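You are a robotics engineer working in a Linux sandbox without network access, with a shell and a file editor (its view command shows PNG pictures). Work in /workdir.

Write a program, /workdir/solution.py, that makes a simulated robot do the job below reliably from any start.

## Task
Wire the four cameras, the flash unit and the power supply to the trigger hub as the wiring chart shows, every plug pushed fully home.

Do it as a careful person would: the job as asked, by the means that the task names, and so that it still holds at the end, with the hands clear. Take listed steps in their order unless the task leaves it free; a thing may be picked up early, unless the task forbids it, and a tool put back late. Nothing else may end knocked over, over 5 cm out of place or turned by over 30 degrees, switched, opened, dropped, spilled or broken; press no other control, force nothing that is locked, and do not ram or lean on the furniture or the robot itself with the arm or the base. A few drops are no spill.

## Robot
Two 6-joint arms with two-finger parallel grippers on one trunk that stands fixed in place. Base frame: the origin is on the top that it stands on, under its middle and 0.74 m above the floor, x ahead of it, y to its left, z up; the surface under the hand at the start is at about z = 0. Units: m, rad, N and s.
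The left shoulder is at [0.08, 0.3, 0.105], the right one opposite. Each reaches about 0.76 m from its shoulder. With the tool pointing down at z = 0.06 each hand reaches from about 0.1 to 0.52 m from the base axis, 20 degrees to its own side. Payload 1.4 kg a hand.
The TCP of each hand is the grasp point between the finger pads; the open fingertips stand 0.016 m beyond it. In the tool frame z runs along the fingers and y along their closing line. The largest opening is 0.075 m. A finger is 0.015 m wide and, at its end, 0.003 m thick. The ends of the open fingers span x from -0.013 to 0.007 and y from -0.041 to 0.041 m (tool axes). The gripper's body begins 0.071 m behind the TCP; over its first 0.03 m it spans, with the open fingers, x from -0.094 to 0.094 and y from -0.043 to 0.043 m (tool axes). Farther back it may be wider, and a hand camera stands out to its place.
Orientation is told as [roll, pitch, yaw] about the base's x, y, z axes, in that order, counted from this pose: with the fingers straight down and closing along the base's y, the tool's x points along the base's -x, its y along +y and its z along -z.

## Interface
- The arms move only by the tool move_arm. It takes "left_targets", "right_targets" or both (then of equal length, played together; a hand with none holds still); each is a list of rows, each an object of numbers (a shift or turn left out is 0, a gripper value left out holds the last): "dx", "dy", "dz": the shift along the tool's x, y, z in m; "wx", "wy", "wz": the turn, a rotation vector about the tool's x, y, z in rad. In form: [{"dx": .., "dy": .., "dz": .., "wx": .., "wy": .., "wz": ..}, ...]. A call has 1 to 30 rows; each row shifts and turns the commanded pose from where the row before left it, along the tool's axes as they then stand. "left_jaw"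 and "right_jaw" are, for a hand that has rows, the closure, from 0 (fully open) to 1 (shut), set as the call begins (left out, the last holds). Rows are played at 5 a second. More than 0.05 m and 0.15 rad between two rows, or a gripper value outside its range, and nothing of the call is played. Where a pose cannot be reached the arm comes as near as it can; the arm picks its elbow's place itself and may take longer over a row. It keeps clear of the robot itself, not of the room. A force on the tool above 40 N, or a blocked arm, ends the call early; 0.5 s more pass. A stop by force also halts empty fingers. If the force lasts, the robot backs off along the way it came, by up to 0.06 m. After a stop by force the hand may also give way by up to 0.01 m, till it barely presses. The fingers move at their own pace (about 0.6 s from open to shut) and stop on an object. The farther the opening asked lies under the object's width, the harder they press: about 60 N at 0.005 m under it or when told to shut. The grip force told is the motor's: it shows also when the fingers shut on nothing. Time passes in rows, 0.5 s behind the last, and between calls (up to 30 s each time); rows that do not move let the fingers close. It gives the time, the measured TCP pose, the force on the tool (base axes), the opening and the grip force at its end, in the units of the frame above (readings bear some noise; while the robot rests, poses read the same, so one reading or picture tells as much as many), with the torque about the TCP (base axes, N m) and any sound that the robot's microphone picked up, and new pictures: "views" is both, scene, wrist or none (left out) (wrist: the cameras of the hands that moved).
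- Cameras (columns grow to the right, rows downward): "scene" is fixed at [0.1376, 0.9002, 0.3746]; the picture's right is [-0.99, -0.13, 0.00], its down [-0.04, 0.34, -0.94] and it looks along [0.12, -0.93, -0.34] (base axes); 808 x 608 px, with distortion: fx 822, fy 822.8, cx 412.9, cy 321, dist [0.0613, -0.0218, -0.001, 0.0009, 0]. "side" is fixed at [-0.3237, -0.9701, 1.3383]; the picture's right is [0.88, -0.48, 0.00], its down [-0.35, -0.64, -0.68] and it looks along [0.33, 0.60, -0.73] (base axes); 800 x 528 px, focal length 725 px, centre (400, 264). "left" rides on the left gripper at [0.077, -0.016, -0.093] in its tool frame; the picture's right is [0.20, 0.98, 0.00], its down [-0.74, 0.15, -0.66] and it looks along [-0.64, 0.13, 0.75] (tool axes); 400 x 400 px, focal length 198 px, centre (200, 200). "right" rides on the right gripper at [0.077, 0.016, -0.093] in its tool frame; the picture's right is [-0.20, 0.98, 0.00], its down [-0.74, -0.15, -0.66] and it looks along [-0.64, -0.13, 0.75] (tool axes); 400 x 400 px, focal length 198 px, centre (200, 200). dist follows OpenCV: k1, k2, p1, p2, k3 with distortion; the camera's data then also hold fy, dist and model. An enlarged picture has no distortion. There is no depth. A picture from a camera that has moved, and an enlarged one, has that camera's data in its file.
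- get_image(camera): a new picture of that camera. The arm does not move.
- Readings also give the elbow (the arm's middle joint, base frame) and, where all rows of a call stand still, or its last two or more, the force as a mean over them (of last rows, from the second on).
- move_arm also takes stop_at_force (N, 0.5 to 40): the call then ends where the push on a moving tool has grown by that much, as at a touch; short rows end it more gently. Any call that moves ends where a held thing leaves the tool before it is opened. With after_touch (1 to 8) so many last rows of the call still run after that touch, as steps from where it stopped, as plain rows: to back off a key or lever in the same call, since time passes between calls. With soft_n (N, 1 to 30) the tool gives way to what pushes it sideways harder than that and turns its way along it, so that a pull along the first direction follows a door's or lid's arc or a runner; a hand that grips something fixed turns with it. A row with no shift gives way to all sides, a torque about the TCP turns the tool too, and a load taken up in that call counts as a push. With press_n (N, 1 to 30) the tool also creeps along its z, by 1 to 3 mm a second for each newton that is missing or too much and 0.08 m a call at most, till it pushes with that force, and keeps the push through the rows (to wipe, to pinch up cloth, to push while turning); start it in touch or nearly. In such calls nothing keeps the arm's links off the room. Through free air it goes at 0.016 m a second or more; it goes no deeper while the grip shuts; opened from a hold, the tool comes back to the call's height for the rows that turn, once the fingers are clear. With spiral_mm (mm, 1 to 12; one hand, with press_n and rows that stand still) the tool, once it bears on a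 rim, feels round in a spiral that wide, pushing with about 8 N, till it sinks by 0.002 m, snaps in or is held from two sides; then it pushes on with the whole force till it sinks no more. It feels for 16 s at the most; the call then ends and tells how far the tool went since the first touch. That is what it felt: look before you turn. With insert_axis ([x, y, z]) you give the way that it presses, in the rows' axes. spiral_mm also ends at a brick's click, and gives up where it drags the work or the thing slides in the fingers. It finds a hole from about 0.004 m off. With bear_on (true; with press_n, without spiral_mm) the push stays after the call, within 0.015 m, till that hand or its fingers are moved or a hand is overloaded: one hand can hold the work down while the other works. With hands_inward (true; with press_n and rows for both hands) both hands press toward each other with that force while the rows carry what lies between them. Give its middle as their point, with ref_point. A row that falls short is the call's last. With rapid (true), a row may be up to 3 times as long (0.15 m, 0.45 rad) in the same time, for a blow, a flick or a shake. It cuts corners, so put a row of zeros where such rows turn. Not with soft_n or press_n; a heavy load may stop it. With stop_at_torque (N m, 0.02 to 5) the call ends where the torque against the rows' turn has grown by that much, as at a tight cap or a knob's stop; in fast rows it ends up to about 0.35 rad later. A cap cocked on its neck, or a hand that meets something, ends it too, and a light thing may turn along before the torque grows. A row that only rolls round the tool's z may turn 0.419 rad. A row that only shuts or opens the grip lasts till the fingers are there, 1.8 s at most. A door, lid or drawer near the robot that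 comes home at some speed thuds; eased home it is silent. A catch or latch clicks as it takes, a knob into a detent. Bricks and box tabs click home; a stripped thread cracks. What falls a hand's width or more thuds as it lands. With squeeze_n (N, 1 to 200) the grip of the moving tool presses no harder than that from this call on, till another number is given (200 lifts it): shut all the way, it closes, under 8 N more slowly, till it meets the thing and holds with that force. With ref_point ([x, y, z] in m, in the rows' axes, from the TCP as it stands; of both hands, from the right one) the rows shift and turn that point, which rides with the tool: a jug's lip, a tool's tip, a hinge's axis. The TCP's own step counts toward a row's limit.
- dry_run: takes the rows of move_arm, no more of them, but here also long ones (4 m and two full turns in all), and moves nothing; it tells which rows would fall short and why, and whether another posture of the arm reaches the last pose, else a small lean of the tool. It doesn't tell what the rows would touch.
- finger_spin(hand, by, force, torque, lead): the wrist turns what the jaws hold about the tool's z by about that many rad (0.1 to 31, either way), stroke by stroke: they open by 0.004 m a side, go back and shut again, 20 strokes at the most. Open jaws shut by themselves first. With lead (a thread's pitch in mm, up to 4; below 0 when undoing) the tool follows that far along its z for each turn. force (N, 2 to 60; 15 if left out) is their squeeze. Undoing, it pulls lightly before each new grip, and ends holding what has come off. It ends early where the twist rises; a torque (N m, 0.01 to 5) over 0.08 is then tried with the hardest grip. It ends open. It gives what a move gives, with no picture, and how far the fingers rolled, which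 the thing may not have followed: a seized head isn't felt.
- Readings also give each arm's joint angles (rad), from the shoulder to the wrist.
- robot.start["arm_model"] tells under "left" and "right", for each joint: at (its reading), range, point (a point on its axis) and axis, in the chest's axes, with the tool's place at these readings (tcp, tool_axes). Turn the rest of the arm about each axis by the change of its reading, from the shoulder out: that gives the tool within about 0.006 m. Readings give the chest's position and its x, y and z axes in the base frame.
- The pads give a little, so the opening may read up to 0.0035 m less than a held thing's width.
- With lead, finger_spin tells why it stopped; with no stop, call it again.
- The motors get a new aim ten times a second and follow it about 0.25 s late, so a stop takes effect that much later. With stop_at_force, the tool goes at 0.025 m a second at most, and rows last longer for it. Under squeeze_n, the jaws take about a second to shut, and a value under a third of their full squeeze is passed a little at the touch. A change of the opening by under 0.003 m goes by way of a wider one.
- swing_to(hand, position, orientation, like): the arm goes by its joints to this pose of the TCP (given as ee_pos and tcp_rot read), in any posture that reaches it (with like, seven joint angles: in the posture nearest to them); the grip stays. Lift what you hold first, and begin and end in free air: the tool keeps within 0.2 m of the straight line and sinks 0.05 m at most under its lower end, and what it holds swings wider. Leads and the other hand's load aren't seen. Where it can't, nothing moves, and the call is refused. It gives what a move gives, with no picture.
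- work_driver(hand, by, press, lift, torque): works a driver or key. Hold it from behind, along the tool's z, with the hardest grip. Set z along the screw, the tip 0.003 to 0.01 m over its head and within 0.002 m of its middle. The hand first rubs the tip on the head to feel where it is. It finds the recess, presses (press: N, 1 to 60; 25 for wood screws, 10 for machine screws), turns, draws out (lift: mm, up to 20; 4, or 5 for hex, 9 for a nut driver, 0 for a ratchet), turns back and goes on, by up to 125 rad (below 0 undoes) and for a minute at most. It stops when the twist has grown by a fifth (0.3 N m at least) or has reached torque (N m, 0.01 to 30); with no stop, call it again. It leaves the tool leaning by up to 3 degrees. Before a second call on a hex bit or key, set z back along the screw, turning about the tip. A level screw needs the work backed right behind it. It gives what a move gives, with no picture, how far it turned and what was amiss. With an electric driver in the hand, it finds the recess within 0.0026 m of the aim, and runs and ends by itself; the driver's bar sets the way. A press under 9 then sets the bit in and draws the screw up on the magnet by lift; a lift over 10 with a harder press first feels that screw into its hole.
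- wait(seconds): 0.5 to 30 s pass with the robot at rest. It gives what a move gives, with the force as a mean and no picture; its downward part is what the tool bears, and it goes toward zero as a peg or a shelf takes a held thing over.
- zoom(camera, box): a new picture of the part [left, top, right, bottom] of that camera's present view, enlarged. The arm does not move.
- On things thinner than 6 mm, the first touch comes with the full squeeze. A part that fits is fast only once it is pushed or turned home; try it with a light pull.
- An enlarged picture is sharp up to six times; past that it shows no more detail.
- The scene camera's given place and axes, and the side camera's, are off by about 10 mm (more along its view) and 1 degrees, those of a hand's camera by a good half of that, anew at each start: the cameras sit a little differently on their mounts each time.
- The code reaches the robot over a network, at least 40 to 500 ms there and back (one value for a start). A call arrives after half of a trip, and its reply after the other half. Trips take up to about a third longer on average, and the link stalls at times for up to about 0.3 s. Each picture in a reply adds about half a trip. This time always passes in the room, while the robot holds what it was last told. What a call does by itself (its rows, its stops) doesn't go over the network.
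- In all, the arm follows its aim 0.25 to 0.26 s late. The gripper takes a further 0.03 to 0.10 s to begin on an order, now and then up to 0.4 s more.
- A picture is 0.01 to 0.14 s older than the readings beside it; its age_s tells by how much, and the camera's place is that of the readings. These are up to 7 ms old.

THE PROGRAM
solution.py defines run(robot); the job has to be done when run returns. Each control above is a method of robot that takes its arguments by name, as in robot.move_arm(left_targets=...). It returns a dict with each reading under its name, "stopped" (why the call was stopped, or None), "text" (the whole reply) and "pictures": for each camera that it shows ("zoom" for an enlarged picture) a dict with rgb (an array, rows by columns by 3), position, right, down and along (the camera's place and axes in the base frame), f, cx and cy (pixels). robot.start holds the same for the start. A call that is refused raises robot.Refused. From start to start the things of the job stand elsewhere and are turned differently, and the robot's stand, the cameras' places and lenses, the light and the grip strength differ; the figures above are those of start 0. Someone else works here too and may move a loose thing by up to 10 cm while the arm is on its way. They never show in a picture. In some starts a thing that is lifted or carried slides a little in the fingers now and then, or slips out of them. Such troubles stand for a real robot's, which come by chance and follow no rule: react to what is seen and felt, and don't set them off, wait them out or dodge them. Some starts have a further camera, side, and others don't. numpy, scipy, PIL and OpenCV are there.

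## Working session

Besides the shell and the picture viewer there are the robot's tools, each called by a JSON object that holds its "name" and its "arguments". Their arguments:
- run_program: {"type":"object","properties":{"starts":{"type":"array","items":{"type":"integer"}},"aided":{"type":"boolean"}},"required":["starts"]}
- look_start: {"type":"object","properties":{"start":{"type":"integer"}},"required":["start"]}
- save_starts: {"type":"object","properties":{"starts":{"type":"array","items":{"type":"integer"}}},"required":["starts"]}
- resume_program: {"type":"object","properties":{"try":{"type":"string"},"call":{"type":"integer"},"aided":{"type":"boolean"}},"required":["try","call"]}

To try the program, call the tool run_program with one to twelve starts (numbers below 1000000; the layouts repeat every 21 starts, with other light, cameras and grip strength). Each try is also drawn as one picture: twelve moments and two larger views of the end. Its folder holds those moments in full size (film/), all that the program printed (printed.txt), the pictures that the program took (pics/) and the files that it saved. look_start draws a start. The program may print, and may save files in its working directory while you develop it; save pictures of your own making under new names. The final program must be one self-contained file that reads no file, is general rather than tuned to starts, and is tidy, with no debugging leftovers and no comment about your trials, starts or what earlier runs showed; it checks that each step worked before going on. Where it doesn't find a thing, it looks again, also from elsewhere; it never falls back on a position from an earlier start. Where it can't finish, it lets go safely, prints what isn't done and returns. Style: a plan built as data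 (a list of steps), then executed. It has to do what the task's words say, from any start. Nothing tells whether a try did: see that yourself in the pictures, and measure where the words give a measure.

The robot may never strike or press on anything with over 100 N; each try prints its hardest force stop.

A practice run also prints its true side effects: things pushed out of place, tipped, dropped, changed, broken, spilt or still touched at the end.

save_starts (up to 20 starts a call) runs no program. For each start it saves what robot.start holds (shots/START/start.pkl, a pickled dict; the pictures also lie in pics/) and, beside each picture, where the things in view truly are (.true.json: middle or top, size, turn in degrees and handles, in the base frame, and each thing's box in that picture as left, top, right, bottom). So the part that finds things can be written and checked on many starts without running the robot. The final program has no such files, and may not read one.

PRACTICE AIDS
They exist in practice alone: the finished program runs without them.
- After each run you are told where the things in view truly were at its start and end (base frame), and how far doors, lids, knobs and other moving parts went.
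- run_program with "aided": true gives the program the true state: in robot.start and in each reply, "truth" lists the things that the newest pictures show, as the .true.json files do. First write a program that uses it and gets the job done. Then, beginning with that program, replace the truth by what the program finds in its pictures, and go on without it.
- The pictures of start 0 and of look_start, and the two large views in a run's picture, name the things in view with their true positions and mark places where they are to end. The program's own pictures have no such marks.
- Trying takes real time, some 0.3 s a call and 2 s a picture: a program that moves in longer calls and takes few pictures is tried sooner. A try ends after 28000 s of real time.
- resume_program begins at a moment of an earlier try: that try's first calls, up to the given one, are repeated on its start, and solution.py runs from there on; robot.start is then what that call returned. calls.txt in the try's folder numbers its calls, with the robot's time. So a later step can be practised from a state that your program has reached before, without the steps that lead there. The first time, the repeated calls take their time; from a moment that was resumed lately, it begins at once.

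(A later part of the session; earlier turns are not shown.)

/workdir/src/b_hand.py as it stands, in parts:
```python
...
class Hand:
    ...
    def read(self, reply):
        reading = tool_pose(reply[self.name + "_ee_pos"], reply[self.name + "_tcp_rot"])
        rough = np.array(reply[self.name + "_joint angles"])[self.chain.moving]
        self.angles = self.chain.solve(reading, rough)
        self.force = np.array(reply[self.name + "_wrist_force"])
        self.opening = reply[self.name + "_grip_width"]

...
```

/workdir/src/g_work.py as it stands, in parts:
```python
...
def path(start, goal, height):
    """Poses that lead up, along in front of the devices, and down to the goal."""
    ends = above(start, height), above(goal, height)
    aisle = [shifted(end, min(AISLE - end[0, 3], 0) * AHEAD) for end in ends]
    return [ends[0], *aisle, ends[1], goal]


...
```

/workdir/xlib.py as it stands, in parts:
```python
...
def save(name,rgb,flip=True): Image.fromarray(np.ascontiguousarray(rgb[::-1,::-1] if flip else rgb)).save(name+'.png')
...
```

View /workdir/v/c.png

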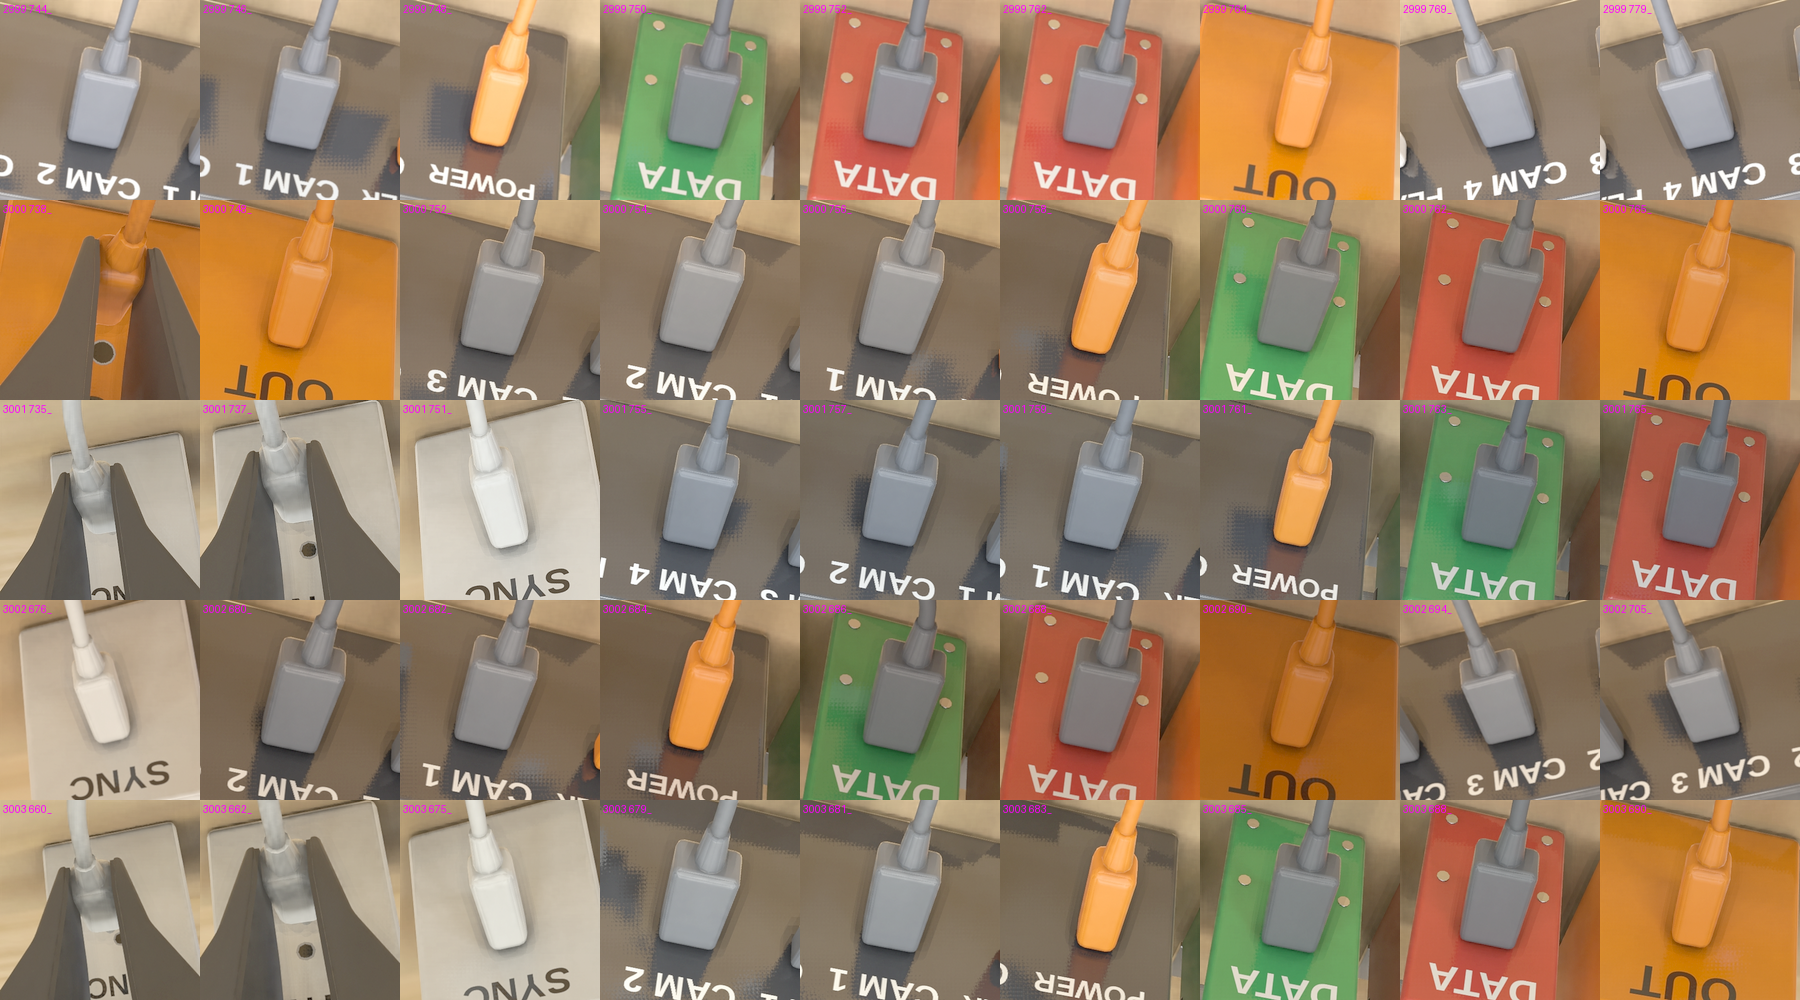

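View /workdir/v/d.png

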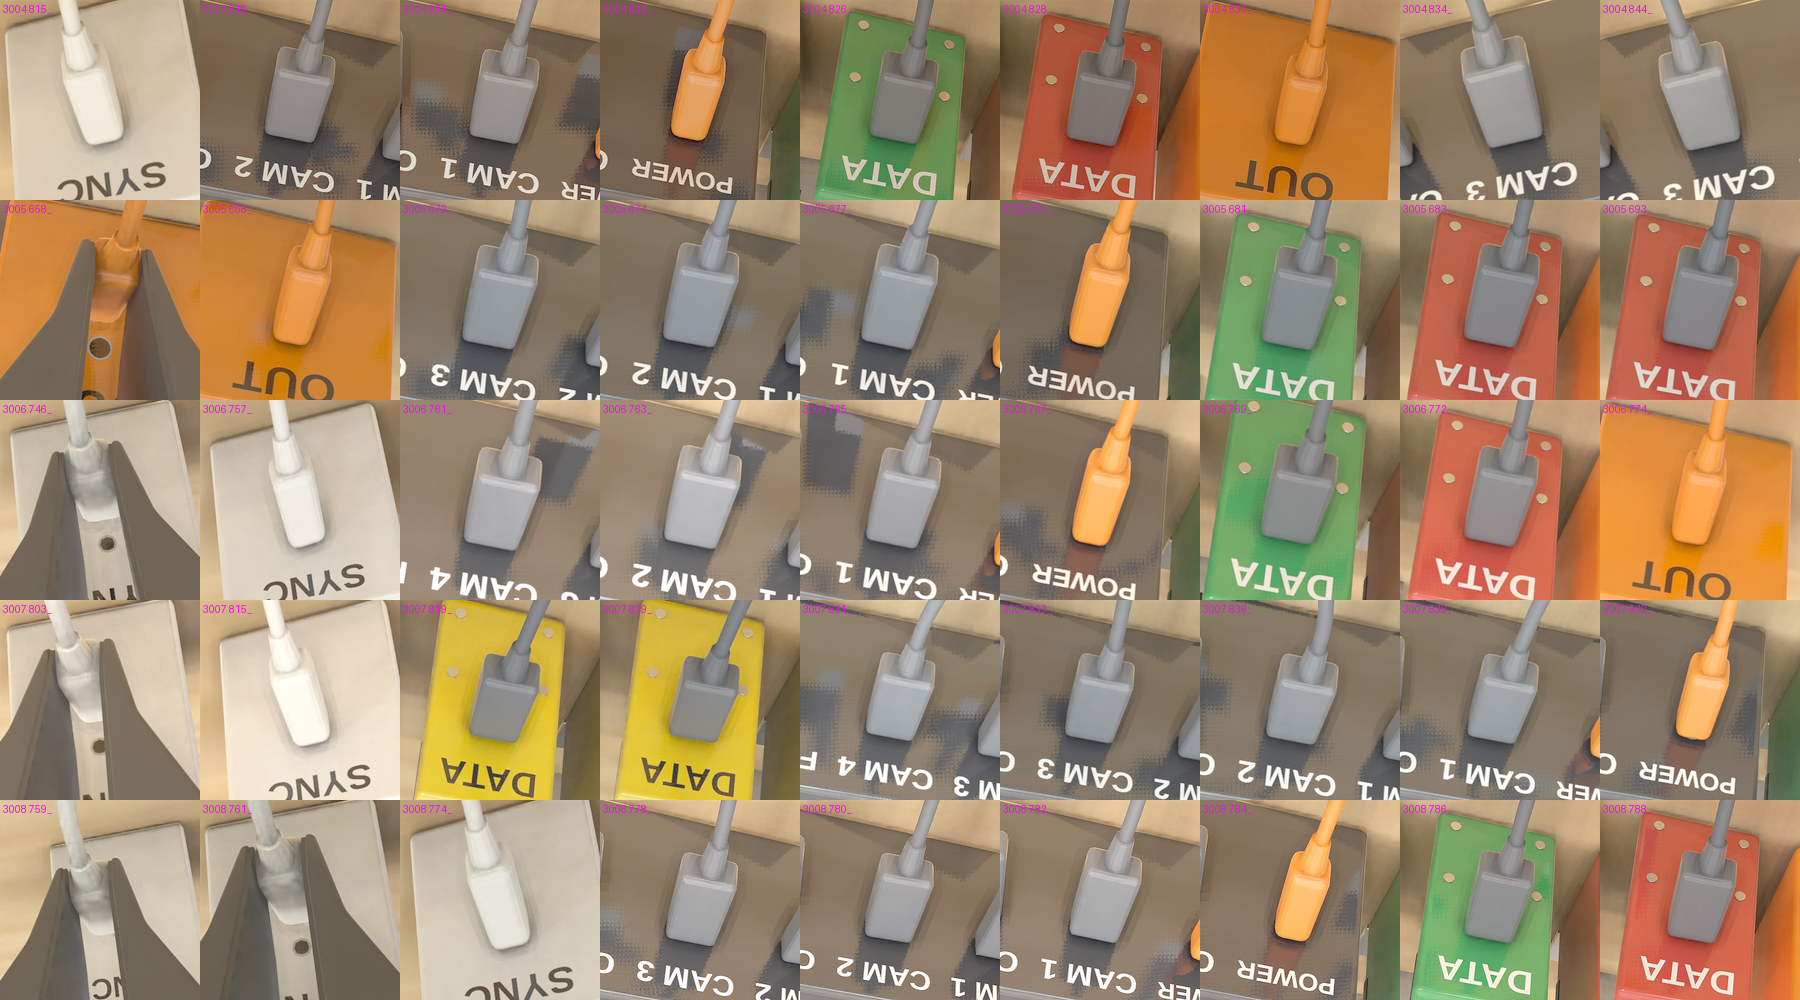

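```bash
cd /workdir && python - <<'EOF'
import glob,os,numpy as np
from PIL import Image, ImageDraw
def zs(s): return sorted(glob.glob(f'runs/044_start{s}/pics/*_zoom.png'),key=lambda f:int(os.path.basename(f).split('_')[0]))
a=zs(2999)[-18:-15]
b=[f for f in zs(3007) if os.path.basename(f).startswith(('840','846'))]
c=[f for f in zs(3008) if os.path.basename(f).startswith('784')]
S=560
M=Image.new('RGB',(3*S,2*S))
for i,f in enumerate(a+b+c):
    im=np.asarray(Image.open(f).convert('RGB').resize((S,S),Image.LANCZOS))/255.
    im=Image.fromarray((255*im**0.6).astype(np.uint8)); ImageDraw.Draw(im).text((3,3),f,fill=(255,0,255)); M.paste(im,((i%3)*S,(i//3)*S))
M.save('v/e.png'); print(a,b,c, Image.open(b[0]).size)
EOF
```

```text
['runs/044_start2999/pics/725_zoom.png', 'runs/044_start2999/pics/737_zoom.png', 'runs/044_start2999/pics/742_zoom.png'] ['runs/044_start3007/pics/840_zoom.png', 'runs/044_start3007/pics/846_zoom.png'] ['runs/044_start3008/pics/784_zoom.png'] (400, 400)
```

View /workdir/v/e.png

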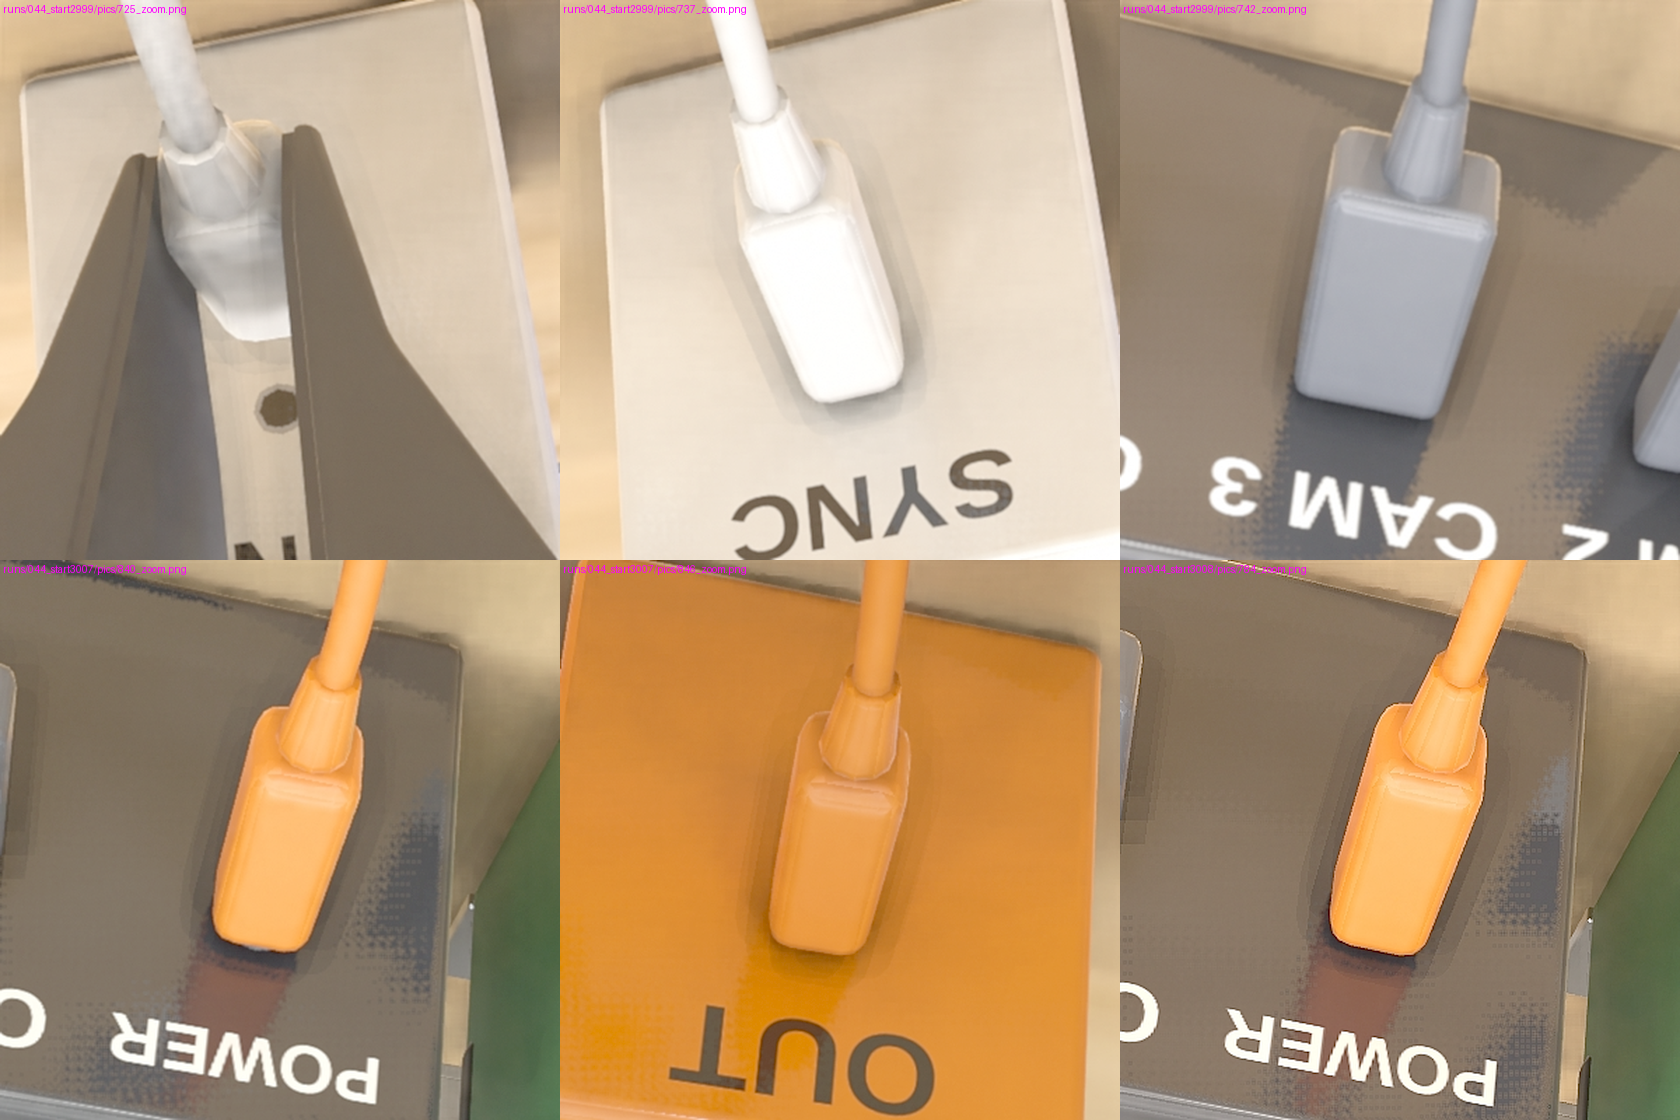

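```bash
cd /workdir && ls runs/044_start3007/film; ls runs/044_start3007/pics | sed 's/^[0-9]*_//' | sort | uniq -c; sed -n '836,850p' runs/044_start3007/calls.txt | cut -c1-260; for f in runs/044_start3007/pics/840_zoom.json runs/044_start3008/pics/784_zoom.json; do echo $f; cat $f; echo; done; grep -n "^def \|^class \|    def " solution.py | sed -n '1,200p' | grep -i "gap\|seat\|home\|check\|press\|inspect"
```

```text
00_0s.png
01_35s.png
02_88s.png
03_137s.png
04_219s.png
05_304s.png
06_473s.png
07_658s.png
08_814s.png
09_954s.png
10_1179s.png
11_1363s.png
     73 left.json
     73 left.png
     71 right.json
     71 right.png
      1 scene.json
      1 scene.png
      1 side.json
      1 side.png
    116 zoom.json
    116 zoom.png
runs/044_start3007/pics/840_zoom.json
{"position": [0.2905, 0.2271, 0.1677], "right": [-0.1019, 0.9895, -0.1027], "down": [0.227, 0.1237, 0.966], "along": [0.9686, 0.0752, -0.2372], "f": 1099.5, "cx": 138.9, "cy": 638.9, "age_s": 0.017}
runs/044_start3008/pics/784_zoom.json
{"position": [0.2995, 0.1266, 0.1624], "right": [-0.2055, 0.9771, -0.0552], "down": [0.3004, 0.1166, 0.9466], "along": [0.9314, 0.178, -0.3175], "f": 1099.5, "cx": 138.9, "cy": 677.8, "age_s": 0.101}
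1051:def gap(points, others):
1090:class Seat:
1265:    def check_hold(self, socket, view=None):
1292:    def press(self, aim, force):
1338:    def see_seat(self, kind, seat):
1351:    def press_again(self, seat, pose):
1830:    def inspect(self, attempt):
```

```bash
cd /workdir && sed -n '1085,1100p;1286,1385p;1825,1865p' solution.py; wc -l runs/044_start3007/calls.txt; tail -30 runs/044_start3007/calls.txt | cut -c1-200; ls -d runs/* | tail -40
```

```text
    aisle = [shifted(end, min(AISLE - end[0, 3], 0) * AHEAD) for end in ends]
    return [ends[0], *aisle, ends[1], goal]


@dataclass
class Seat:
    """How a plug and the hand stood when the plug had been pushed home."""
    worker: object
    tool: np.ndarray
    plug: np.ndarray
    fit: float = 0.0  # how well the plug showed there; 0 as long as it has only been felt

    def matches(self, pose, fit):
        """Whether a plug that is seen at this pose is still home."""
        least = max(self.plug[0, 3] - 1.1 * MM, -1.3 * MM) if self.fit else -2.5 * MM
        tilt = turn_vector(inverse(self.plug) @ pose)[1]
    def line_up(self, tip):
        for _ in range(3):
            self.hand.settle(self.tool_at(tip), step=0.005, laden=True)
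            if np.linalg.norm((self.tip - tip)[1:]) < 1.0 * MM:
                break

    def press(self, aim, force):
        """Give the plug a short push, from an aim at which it just touches. Tells how deep its tip then is."""
        newton = self.hand.lean(AHEAD, apply(self.held, self.kind.tip * AHEAD))
        rise = np.linspace(LIGHT_PUSH, force, int((force - LIGHT_PUSH) / 3) + 2)
        self.hand.play([aim + push * newton for push in (*rise, *rise[::-1])])
        return self.tip[0] - LIGHT_PUSH * FLEX

    def push(self, place):
        """Push the plug at this place of the face. Tells whether it snapped home."""
        hand, point = self.hand, apply(self.held, self.kind.tip * AHEAD)
        self.line_up(place - 0.005 * AHEAD)
        newton = hand.lean(AHEAD, point)
        way = hand.plan([self.tool_at(place + 0.0015 * AHEAD)], step=0.0013)
        hand.snapped = False
        hand.play(hand.shiver(way + [way[-1] + push * newton for push in np.linspace(0.5, 2.5, 5)], point))
        touched = self.press(way[-1], LIGHT_PUSH + 1)
        if self.press(way[-1], 13) < touched + 1.2 * MM and not hand.snapped:
            self.depth = touched
        else:
            with contextlib.suppress(Trouble):  # a hard push may be ended as a blocked arm
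                for force in (18, 22, 26, 28, 30):
                    if not hand.snapped:
                        self.press(way[-1], force)
        if hand.snapped:
            return True
        for pull in (0, 4, 8, 14, 20):
            hand.ramp(way[0] - pull * newton)
            if self.tip[0] < self.depth - 0.001:
                break
        return False

    def plug_in(self, socket):
        """Carry the held plug to its socket and push it home."""
        self.check_hold(socket)
        self.carry(frame(socket.place - (self.kind.tip + 0.03) * AHEAD))
        self.check_hold(socket)
        for number, (left, up) in enumerate(SEARCH):
            if number % 3 == 0:
                eye, ray = self.sight(socket)
            if self.push(eye + ray * (self.depth - eye[0]) + (0, left * MM, up * MM)):
                self.hand.ramp(self.hand.angles)
                return Seat(self, self.hand.pose, self.hand.pose @ self.held)
        raise Trouble(f"the plug did not go into {socket.name}")

    # ------------------------------------------------------------ checking

    def see_seat(self, kind, seat):
        """The pose of a plug in its socket, and how well that fits."""
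        self.hover(kind, seat.tool)
        view, loose = self.look(seat.plug, 36), 0.0003 if seat.fit else 0.002
        pose, fit = fit_plug([view], kind, seat.plug, (0.002, 0.002, loose, 0.03, 0.05, 0.06))
        if fit < 0.8 or not seat.matches(pose, fit):
            guesses = [seat.plug @ nudge([0, 0, 0, 0, tilt, yaw]) @ frame(-out * MM * AHEAD)
                       for out, tilt, yaw in ASKEW]
            other = max((fit_plug([view], kind, guess, (0.002, 0.001, 0.001, 0.05, 0.1, 0.08)) for guess in guesses),
                        key=lambda option: option[1])
            pose, fit = other if other[1] > fit + 0.08 else (pose, fit)
        return pose, fit

    def press_again(self, seat, pose):
        """Straighten the plug below the hand, which is seen at this pose, and push it home.

        One that only dangles by its tip is laid on the table instead. Tells whether the plug is in.
        """
        hand, moved, pinch = self.hand, difference(pose, seat.plug), frame(-0.02 * AHEAD)
        self.held, hand.snapped = inverse(seat.tool) @ seat.plug, False
        turned = turn(np.clip(moved[3:], (0, -0.15, -0.4), (0, 0.05, 0.4))) @ seat.plug[:3, :3]
        tool = frame((pose @ pinch)[:3, 3], turned) @ inverse(self.held @ pinch)
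        hand.settle(shifted(tool, 0.03 * UP), tool, step=0.02)
        hand.grip(0)
        if not self.holds(self.kind.width):
            return False
        if moved[4] < -0.25:
            down = (0.012 - apply(tool, FINGERTIP)[2]) * UP
            hand.move(shifted(tool, -0.03 * AHEAD), shifted(tool, down - 0.045 * AHEAD), step=0.012)
            return False
        hand.move(shifted(seat.tool, min(moved[0], 0) * AHEAD), step=0.002)
        aim = hand.angles_at(seat.tool)
        with contextlib.suppress(Trouble):  # a hard push may be ended as a blocked arm
            for force in (12, 19, 24, 29):
                self.press(aim, force)
                if hand.snapped or (force >= 19 and hand.pose[0, 3] > seat.tool[0, 3] - 1 * MM):
                    break
        hand.ramp(hand.angles)
        if hand.pose[0, 3] < seat.tool[0, 3] - 2 * MM and not hand.snapped:
            raise Trouble("the plug did not go home again")
        return True


# ---------------------------------------------------------------- the job

# Poses of the left hand in the base frame; the right hand's are their mirror images.
ROW_LOOKS = [((0.33, 0.34, 0.13), (0, -0.25, -0.35)), ((0.31, 0.26, 0.09), (0, -0.45, 0.25)),
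             ((0.30, 0.20, 0.20), (0, -0.40, -0.45)), ((0.33, 0.14, 0.09), (0.2, -0.45, 0)),
            del self.filled[socket]
            self.loose[socket] = Plug(socket.kind, frame((-0.04, socket.y, 0)), seen=False)
            self.table_changed = True
            raise Trouble(f"the plug has come out of {socket.name}")

    def inspect(self, attempt):
        """Make sure of every plug, after putting back any that has come out."""
        if not all(self.connect(attempt, wire, count) for wire in self.wires for count in (1, 2)):
            return False
        for worker in self.workers:
            for socket in sorted(self.filled, key=lambda socket: socket.y * worker.hand.side):
                if self.filled[socket].worker is worker:
                    self.make_sure(socket)
            self.park(worker.hand)
        return True

    def clear_hands(self):
        """Let go of what is held and take both hands out of the way, if need be by way of the open table."""
        for worker in self.workers:
            hand = worker.hand
            for attempt in range(5):
                try:
                    if worker.held is not None:
                        worker.let_go()
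                    if attempt:
                        hand.move(shifted(hand.pose, (np.clip(-0.1 - hand.pose[0, 3], -0.03, 0.03), 0, 0.005)))
                    if np.linalg.norm(difference(station(hand, PARKED), hand.pose)[:3]) > 0.03:
                        self.park(hand)
                    break
                except Trouble as trouble:
                    print(trouble)


@dataclass
class Step:
    text: str
    action: object
    arguments: tuple = ()
    attempts: int = 16
    needed: bool = True

795 runs/044_start3007/calls.txt
766 1294.0 s move_arm
767 1295.0 s move_arm
768 1299.3 s move_arm
769 1299.4 s zoom
770 1304.2 s move_arm
771 1304.4 s zoom
772 1308.9 s move_arm
773 1309.1 s zoom
774 1313.6 s move_arm
775 1313.7 s zoom
776 1318.3 s move_arm
777 1318.4 s zoom
778 1323.0 s move_arm
779 1323.2 s zoom
780 1327.9 s move_arm
781 1328.0 s zoom
782 1333.4 s move_arm
783 1333.6 s zoom
784 1338.4 s move_arm
785 1338.5 s zoom
786 1339.5 s move_arm
787 1341.3 s move_arm
788 1348.0 s move_arm
789 1348.2 s zoom
790 1353.2 s move_arm
791 1353.3 s zoom
792 1359.1 s move_arm
793 1359.2 s zoom
794 1361.0 s move_arm
795 1363.3 s move_arm
runs/041_start1014
runs/041_start1015
runs/041_start1016
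runs/041_start1017
runs/041_start1018
runs/041_start1019
runs/041_start1020
runs/041_start1021
runs/041_start1029
runs/042_start2000
runs/042_start2001
runs/042_start2002
runs/042_start2003
runs/042_start2004
runs/042_start2005
runs/042_start2006
runs/042_start2007
runs/042_start2008
runs/042_start2009
runs/042_start2010
runs/042_start2011
runs/043_start2012
runs/043_start2013
runs/043_start2014
runs/043_start2015
runs/043_start2016
runs/043_start2017
runs/043_start2018
runs/043_start2019
runs/043_start2020
runs/044_start2999
runs/044_start3000
runs/044_start3001
runs/044_start3002
runs/044_start3003
runs/044_start3004
runs/044_start3005
runs/044_start3006
runs/044_start3007
runs/044_start3008
```

View /workdir/runs/044_start3007/film.png

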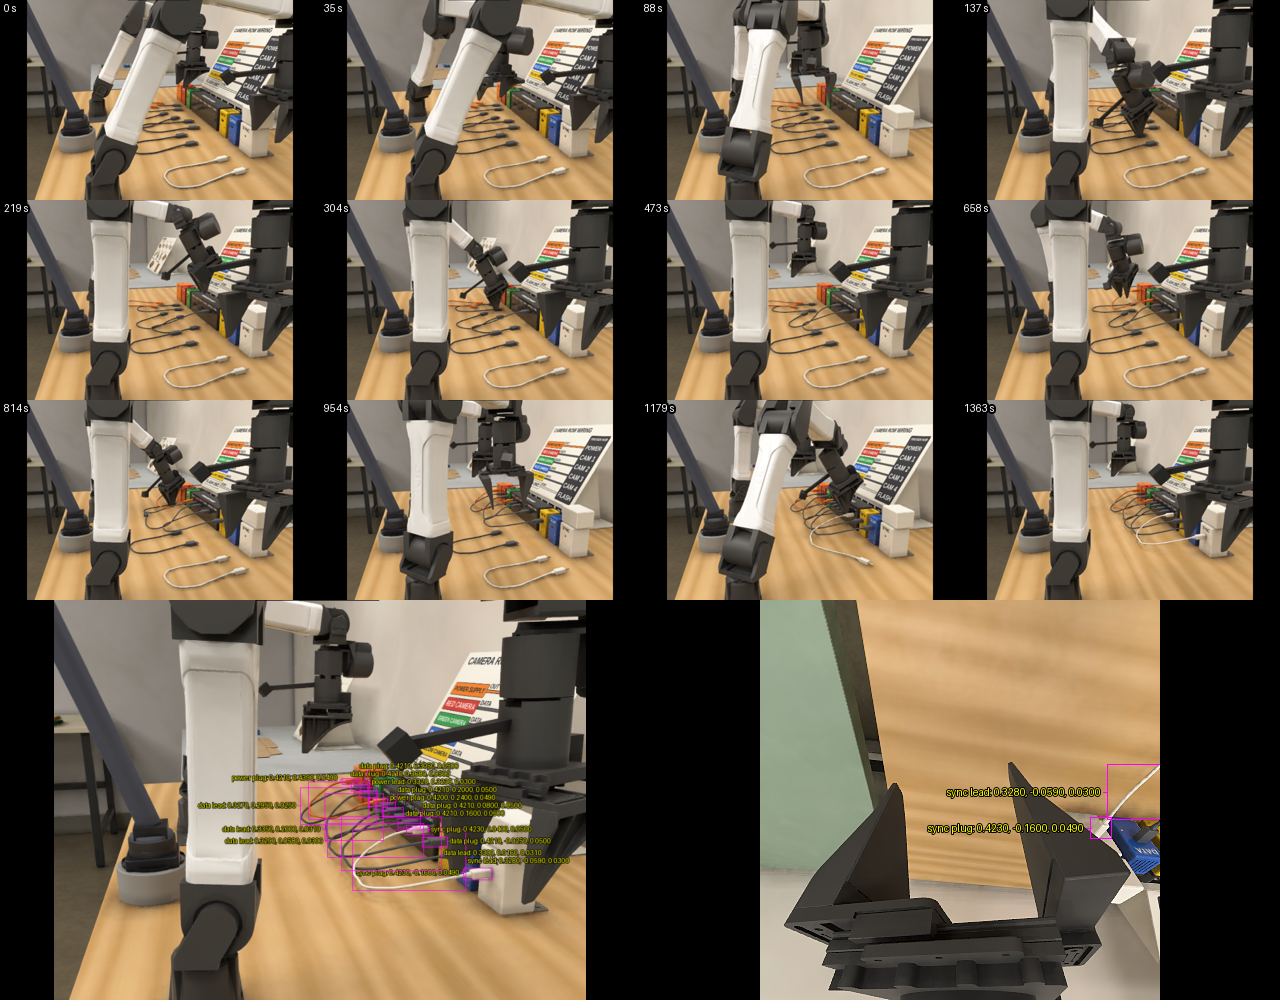

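```bash
cd /workdir && grep -n "class Kind" -A42 solution.py | head -90; sed -n '1096,1104p' solution.py; sed -n '1790,1829p' solution.py; ls *.md notes* 2>/dev/null; ls runs/042_start2000 runs/042_start2000/pics | head -12
```

```text
533:class Kind:
534-    """The measures of a kind of plug and its socket."""
535-    name: str
536-    width: float
537-    height: float
538-    rounding: float
539-    tip: float
540-    hole: tuple
541-
542-
543-BODY, RELIEF = 28 * MM, 9 * MM
544-DATA = Kind("data", 17 * MM, 11 * MM, 2.5 * MM, 9 * MM, (13.0 * MM, 5.5 * MM))
545-POWER = Kind("power", 12 * MM, 12 * MM, 3 * MM, 9 * MM, (6.3 * MM,))
546-SYNC = Kind("sync", 12 * MM, 12 * MM, 3 * MM, 14 * MM, (4.3 * MM,))
547-KINDS = (DATA, POWER, SYNC)
548-
549-
550-@dataclass(frozen=True)
551-class Socket:
552-    name: str
553-    kind: Kind
554-    y: float
555-
556-    @property
557-    def place(self):
558-        return self.y * LEFT + SOCKET_HEIGHT * UP
559-
560-
561-SOCKET_HEIGHT = 0.050
562-SUPPLY, FLASH = Socket("the supply's OUT", POWER, 0.3), Socket("the flash's SYNC", SYNC, -0.3)
563-HUB_POWER, HUB_FLASH = Socket("POWER", POWER, 0.1), Socket("FLASH", SYNC, -0.1)
564-HUB_PORTS = [Socket(f"CAM {i + 1}", DATA, 0.06 - 0.04 * i) for i in range(4)]
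565-CAMERAS = [Socket(f"camera {i + 1} from the left", DATA, y)
566-           for i, y in enumerate((0.228, 0.165, -0.165, -0.228))]
567-SOCKETS = [SUPPLY, FLASH, HUB_POWER, HUB_FLASH, *HUB_PORTS, *CAMERAS]
568-HUES = {"red": (0, 14), "yellow": (48, 10), "green": (125, 35), "blue": (220, 30)}  # middle, width
569-CHART_DEPTH = 0.13
570-
571-
572-def outline_kernels(kind, pitch):
573-    """The direction in which it gets brighter round a socket's hole, across and down."""
574-    steps = np.arange(-int(0.009 / pitch), int(0.009 / pitch) + 1) * pitch
575-    across, down = np.meshgrid(steps, steps)

    def matches(self, pose, fit):
        """Whether a plug that is seen at this pose is still home."""
        least = max(self.plug[0, 3] - 1.1 * MM, -1.3 * MM) if self.fit else -2.5 * MM
        tilt = turn_vector(inverse(self.plug) @ pose)[1]
        return pose[0, 3] > least and max(abs(heading(pose)), abs(tilt)) < 0.044 and fit > max(0.7 * self.fit, 0.45)


class Worker:
        way = self.way(plug, goal, PLUGGING_GRASPS)
        if attempt % 4 == 3 or way is None:
            self.rearrange(socket, CABLE_GRASPS + BODY_GRASPS if attempt % 8 == 3 else BODY_GRASPS + CABLE_GRASPS)
            return False
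        worker, grasp = way
        self.take(worker, grasp, plug, goal, attempt)
        for end in set(wire.sockets) & set(self.loose):
            self.loose[end].seen = False
        if plug.kind is DATA and worker.holds(DATA.height) and worker.lay_flat((-1) ** attempt, self.filled):
            return False
        lifted = worker.hand.pose
        try:
            seat = worker.plug_in(socket)
        except Trouble:
            worker.put_back(lifted)
            raise
        self.filled[socket] = seat
        del self.loose[socket]
        worker.let_go()
        self.make_sure(socket)
        return True

    def make_sure(self, socket):
        """Look at a plug that is in, and push it home again unless it stands as it should."""
        seat = self.filled[socket]
        for _ in range(3):
            pose, fit = seat.worker.see_seat(socket.kind, seat)
            if seat.matches(pose, fit):
                if not seat.fit:
                    seat.plug, seat.fit = pose, fit
                return
            pressed = seat.worker.press_again(seat, pose if fit > 0.5 else seat.plug)
            seat.worker.let_go()
            seat.fit = 0 if pressed else seat.fit
        if not pressed:
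            del self.filled[socket]
            self.loose[socket] = Plug(socket.kind, frame((-0.04, socket.y, 0)), seen=False)
            self.table_changed = True
            raise Trouble(f"the plug has come out of {socket.name}")

runs/042_start2000:
calls.txt
film.png
printed.txt
solution.pyls: cannot access 'runs/042_start2000/pics': No such file or directory
```

```bash
cd /workdir && python - <<'EOF'
import glob,os,json,numpy as np
from PIL import Image, ImageDraw
def zs(d): return sorted(glob.glob(d+'/pics/*_zoom.png'),key=lambda f:int(os.path.basename(f).split('_')[0]))
fs=zs('runs/044_start3007')
S=130;n=13
M=Image.new('RGB',(n*S,((len(fs)+n-1)//n)*S))
for i,f in enumerate(fs):
    im=np.asarray(Image.open(f).convert('RGB').resize((S,S),Image.LANCZOS))/255.
    im=Image.fromarray((255*im**0.6).astype(np.uint8)); ImageDraw.Draw(im).text((3,3),os.path.basename(f)[:3],fill=(255,0,255)); M.paste(im,((i%n)*S,(i//n)*S))
M.save('v/f.png')
EOF
```

```text
(no output)
```

View /workdir/v/f.png

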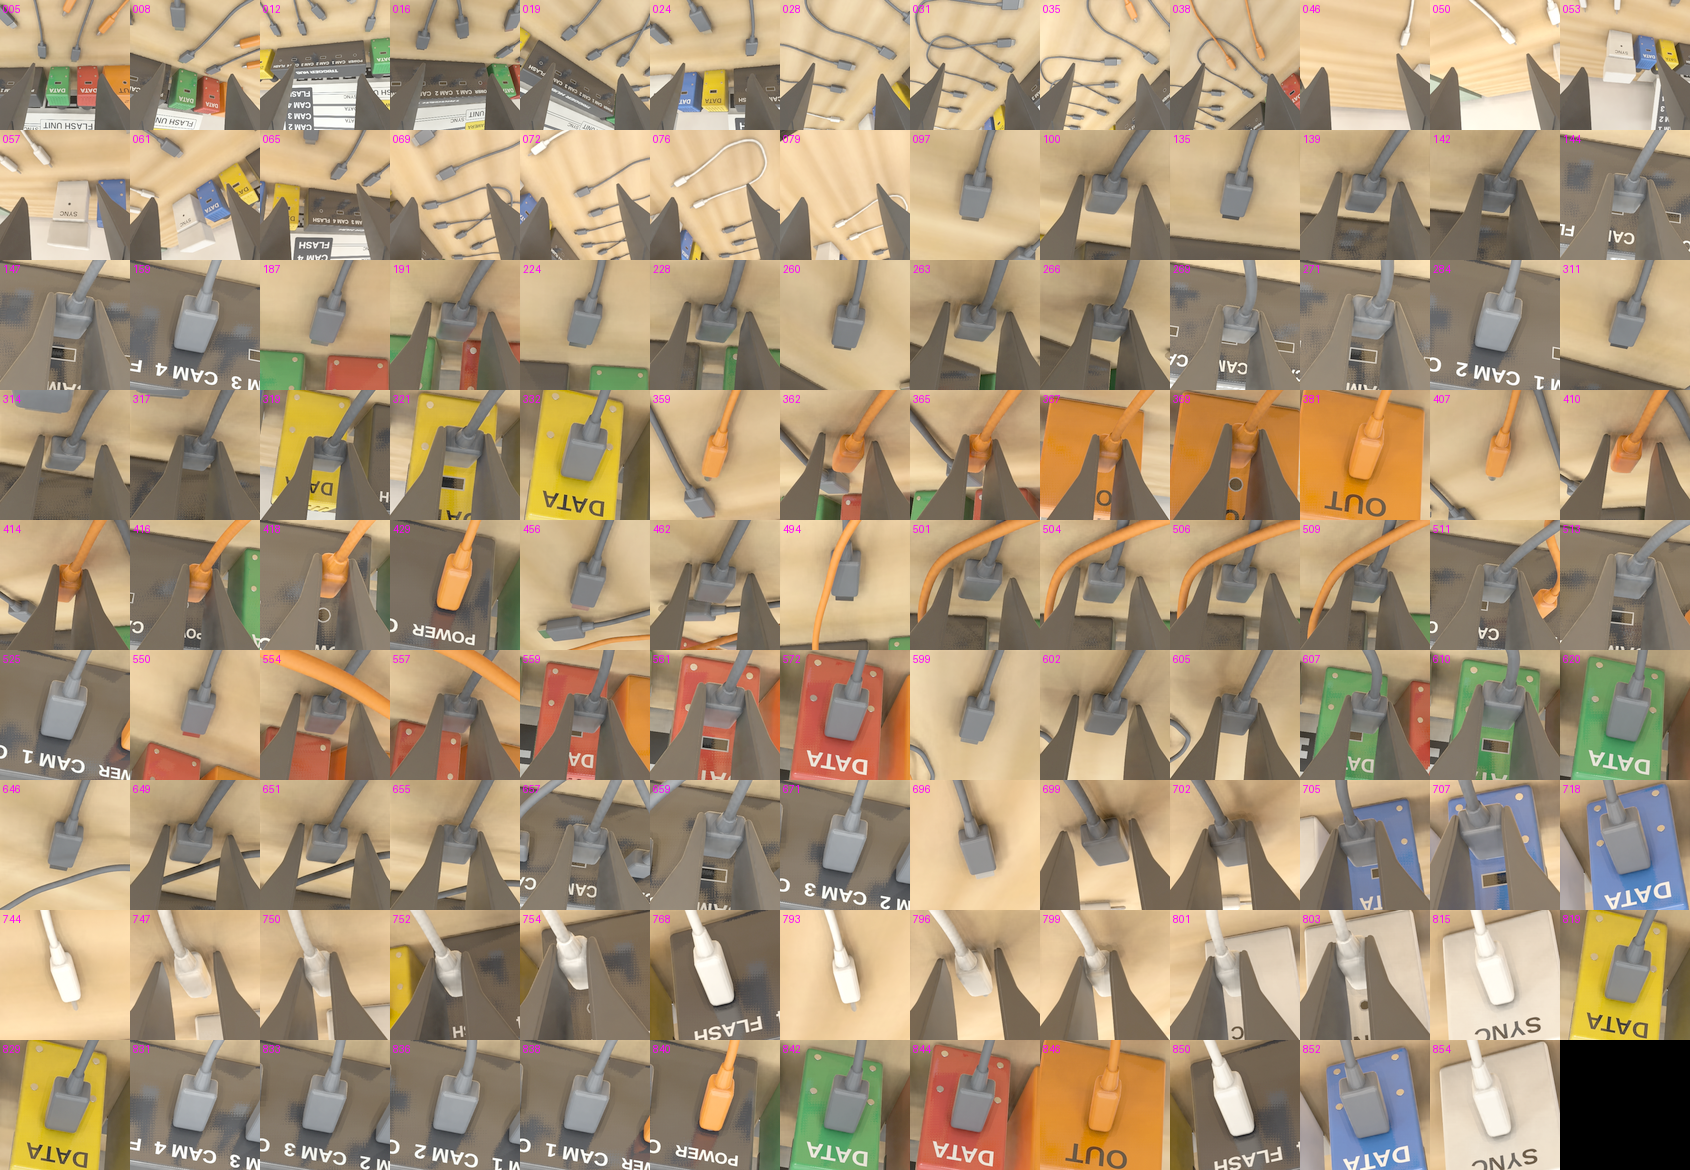

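```bash
cd /workdir && ls runs/044_start3007/pics | grep -E '^(42[0-9]|38[0-9])_' ; python - <<'EOF'
import glob,os,json,numpy as np,cv2
from PIL import Image, ImageDraw
d='runs/044_start3007/pics/'
first=sorted(glob.glob(d+'42*_zoom.png'))[-1]
pairs=[(first,d+'840_zoom.png'),(d+'381_zoom.png',d+'846_zoom.png')]
S=750
M=Image.new('RGB',(2*S,2*S))
for r,p in enumerate(pairs):
    for c,f in enumerate(p):
        print(f,open(f.replace('.png','.json')).read())
        im=np.asarray(Image.open(f).convert('RGB').resize((S,S),Image.LANCZOS))/255.
        im=Image.fromarray((255*im**0.6).astype(np.uint8)); ImageDraw.Draw(im).text((3,3),f,fill=(255,0,255)); M.paste(im,(c*S,r*S))
M.save('v/g.png')
EOF
```

```text
381_zoom.json
381_zoom.png
385_left.json
385_left.png
387_left.json
387_left.png
429_zoom.json
429_zoom.png
runs/044_start3007/pics/429_zoom.png {"position": [0.2908, 0.2289, 0.1691], "right": [-0.1016, 0.9895, -0.1024], "down": [0.2221, 0.1229, 0.9673], "along": [0.9697, 0.0756, -0.2322], "f": 1099.5, "cx": 138.9, "cy": 650.0, "age_s": 0.024}
runs/044_start3007/pics/840_zoom.png {"position": [0.2905, 0.2271, 0.1677], "right": [-0.1019, 0.9895, -0.1027], "down": [0.227, 0.1237, 0.966], "along": [0.9686, 0.0752, -0.2372], "f": 1099.5, "cx": 138.9, "cy": 638.9, "age_s": 0.017}
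runs/044_start3007/pics/381_zoom.png {"position": [0.2904, 0.4371, 0.165], "right": [-0.0865, 0.9951, -0.0489], "down": [0.213, 0.0665, 0.9748], "along": [0.9732, 0.0739, -0.2177], "f": 1099.5, "cx": 144.4, "cy": 633.3, "age_s": 0.013}
runs/044_start3007/pics/846_zoom.png {"position": [0.2909, 0.437, 0.1653], "right": [-0.0851, 0.9952, -0.0474], "down": [0.2074, 0.0641, 0.9762], "along": [0.9746, 0.0733, -0.2118], "f": 1099.5, "cx": 138.9, "cy": 650.0, "age_s": 0.035}
```

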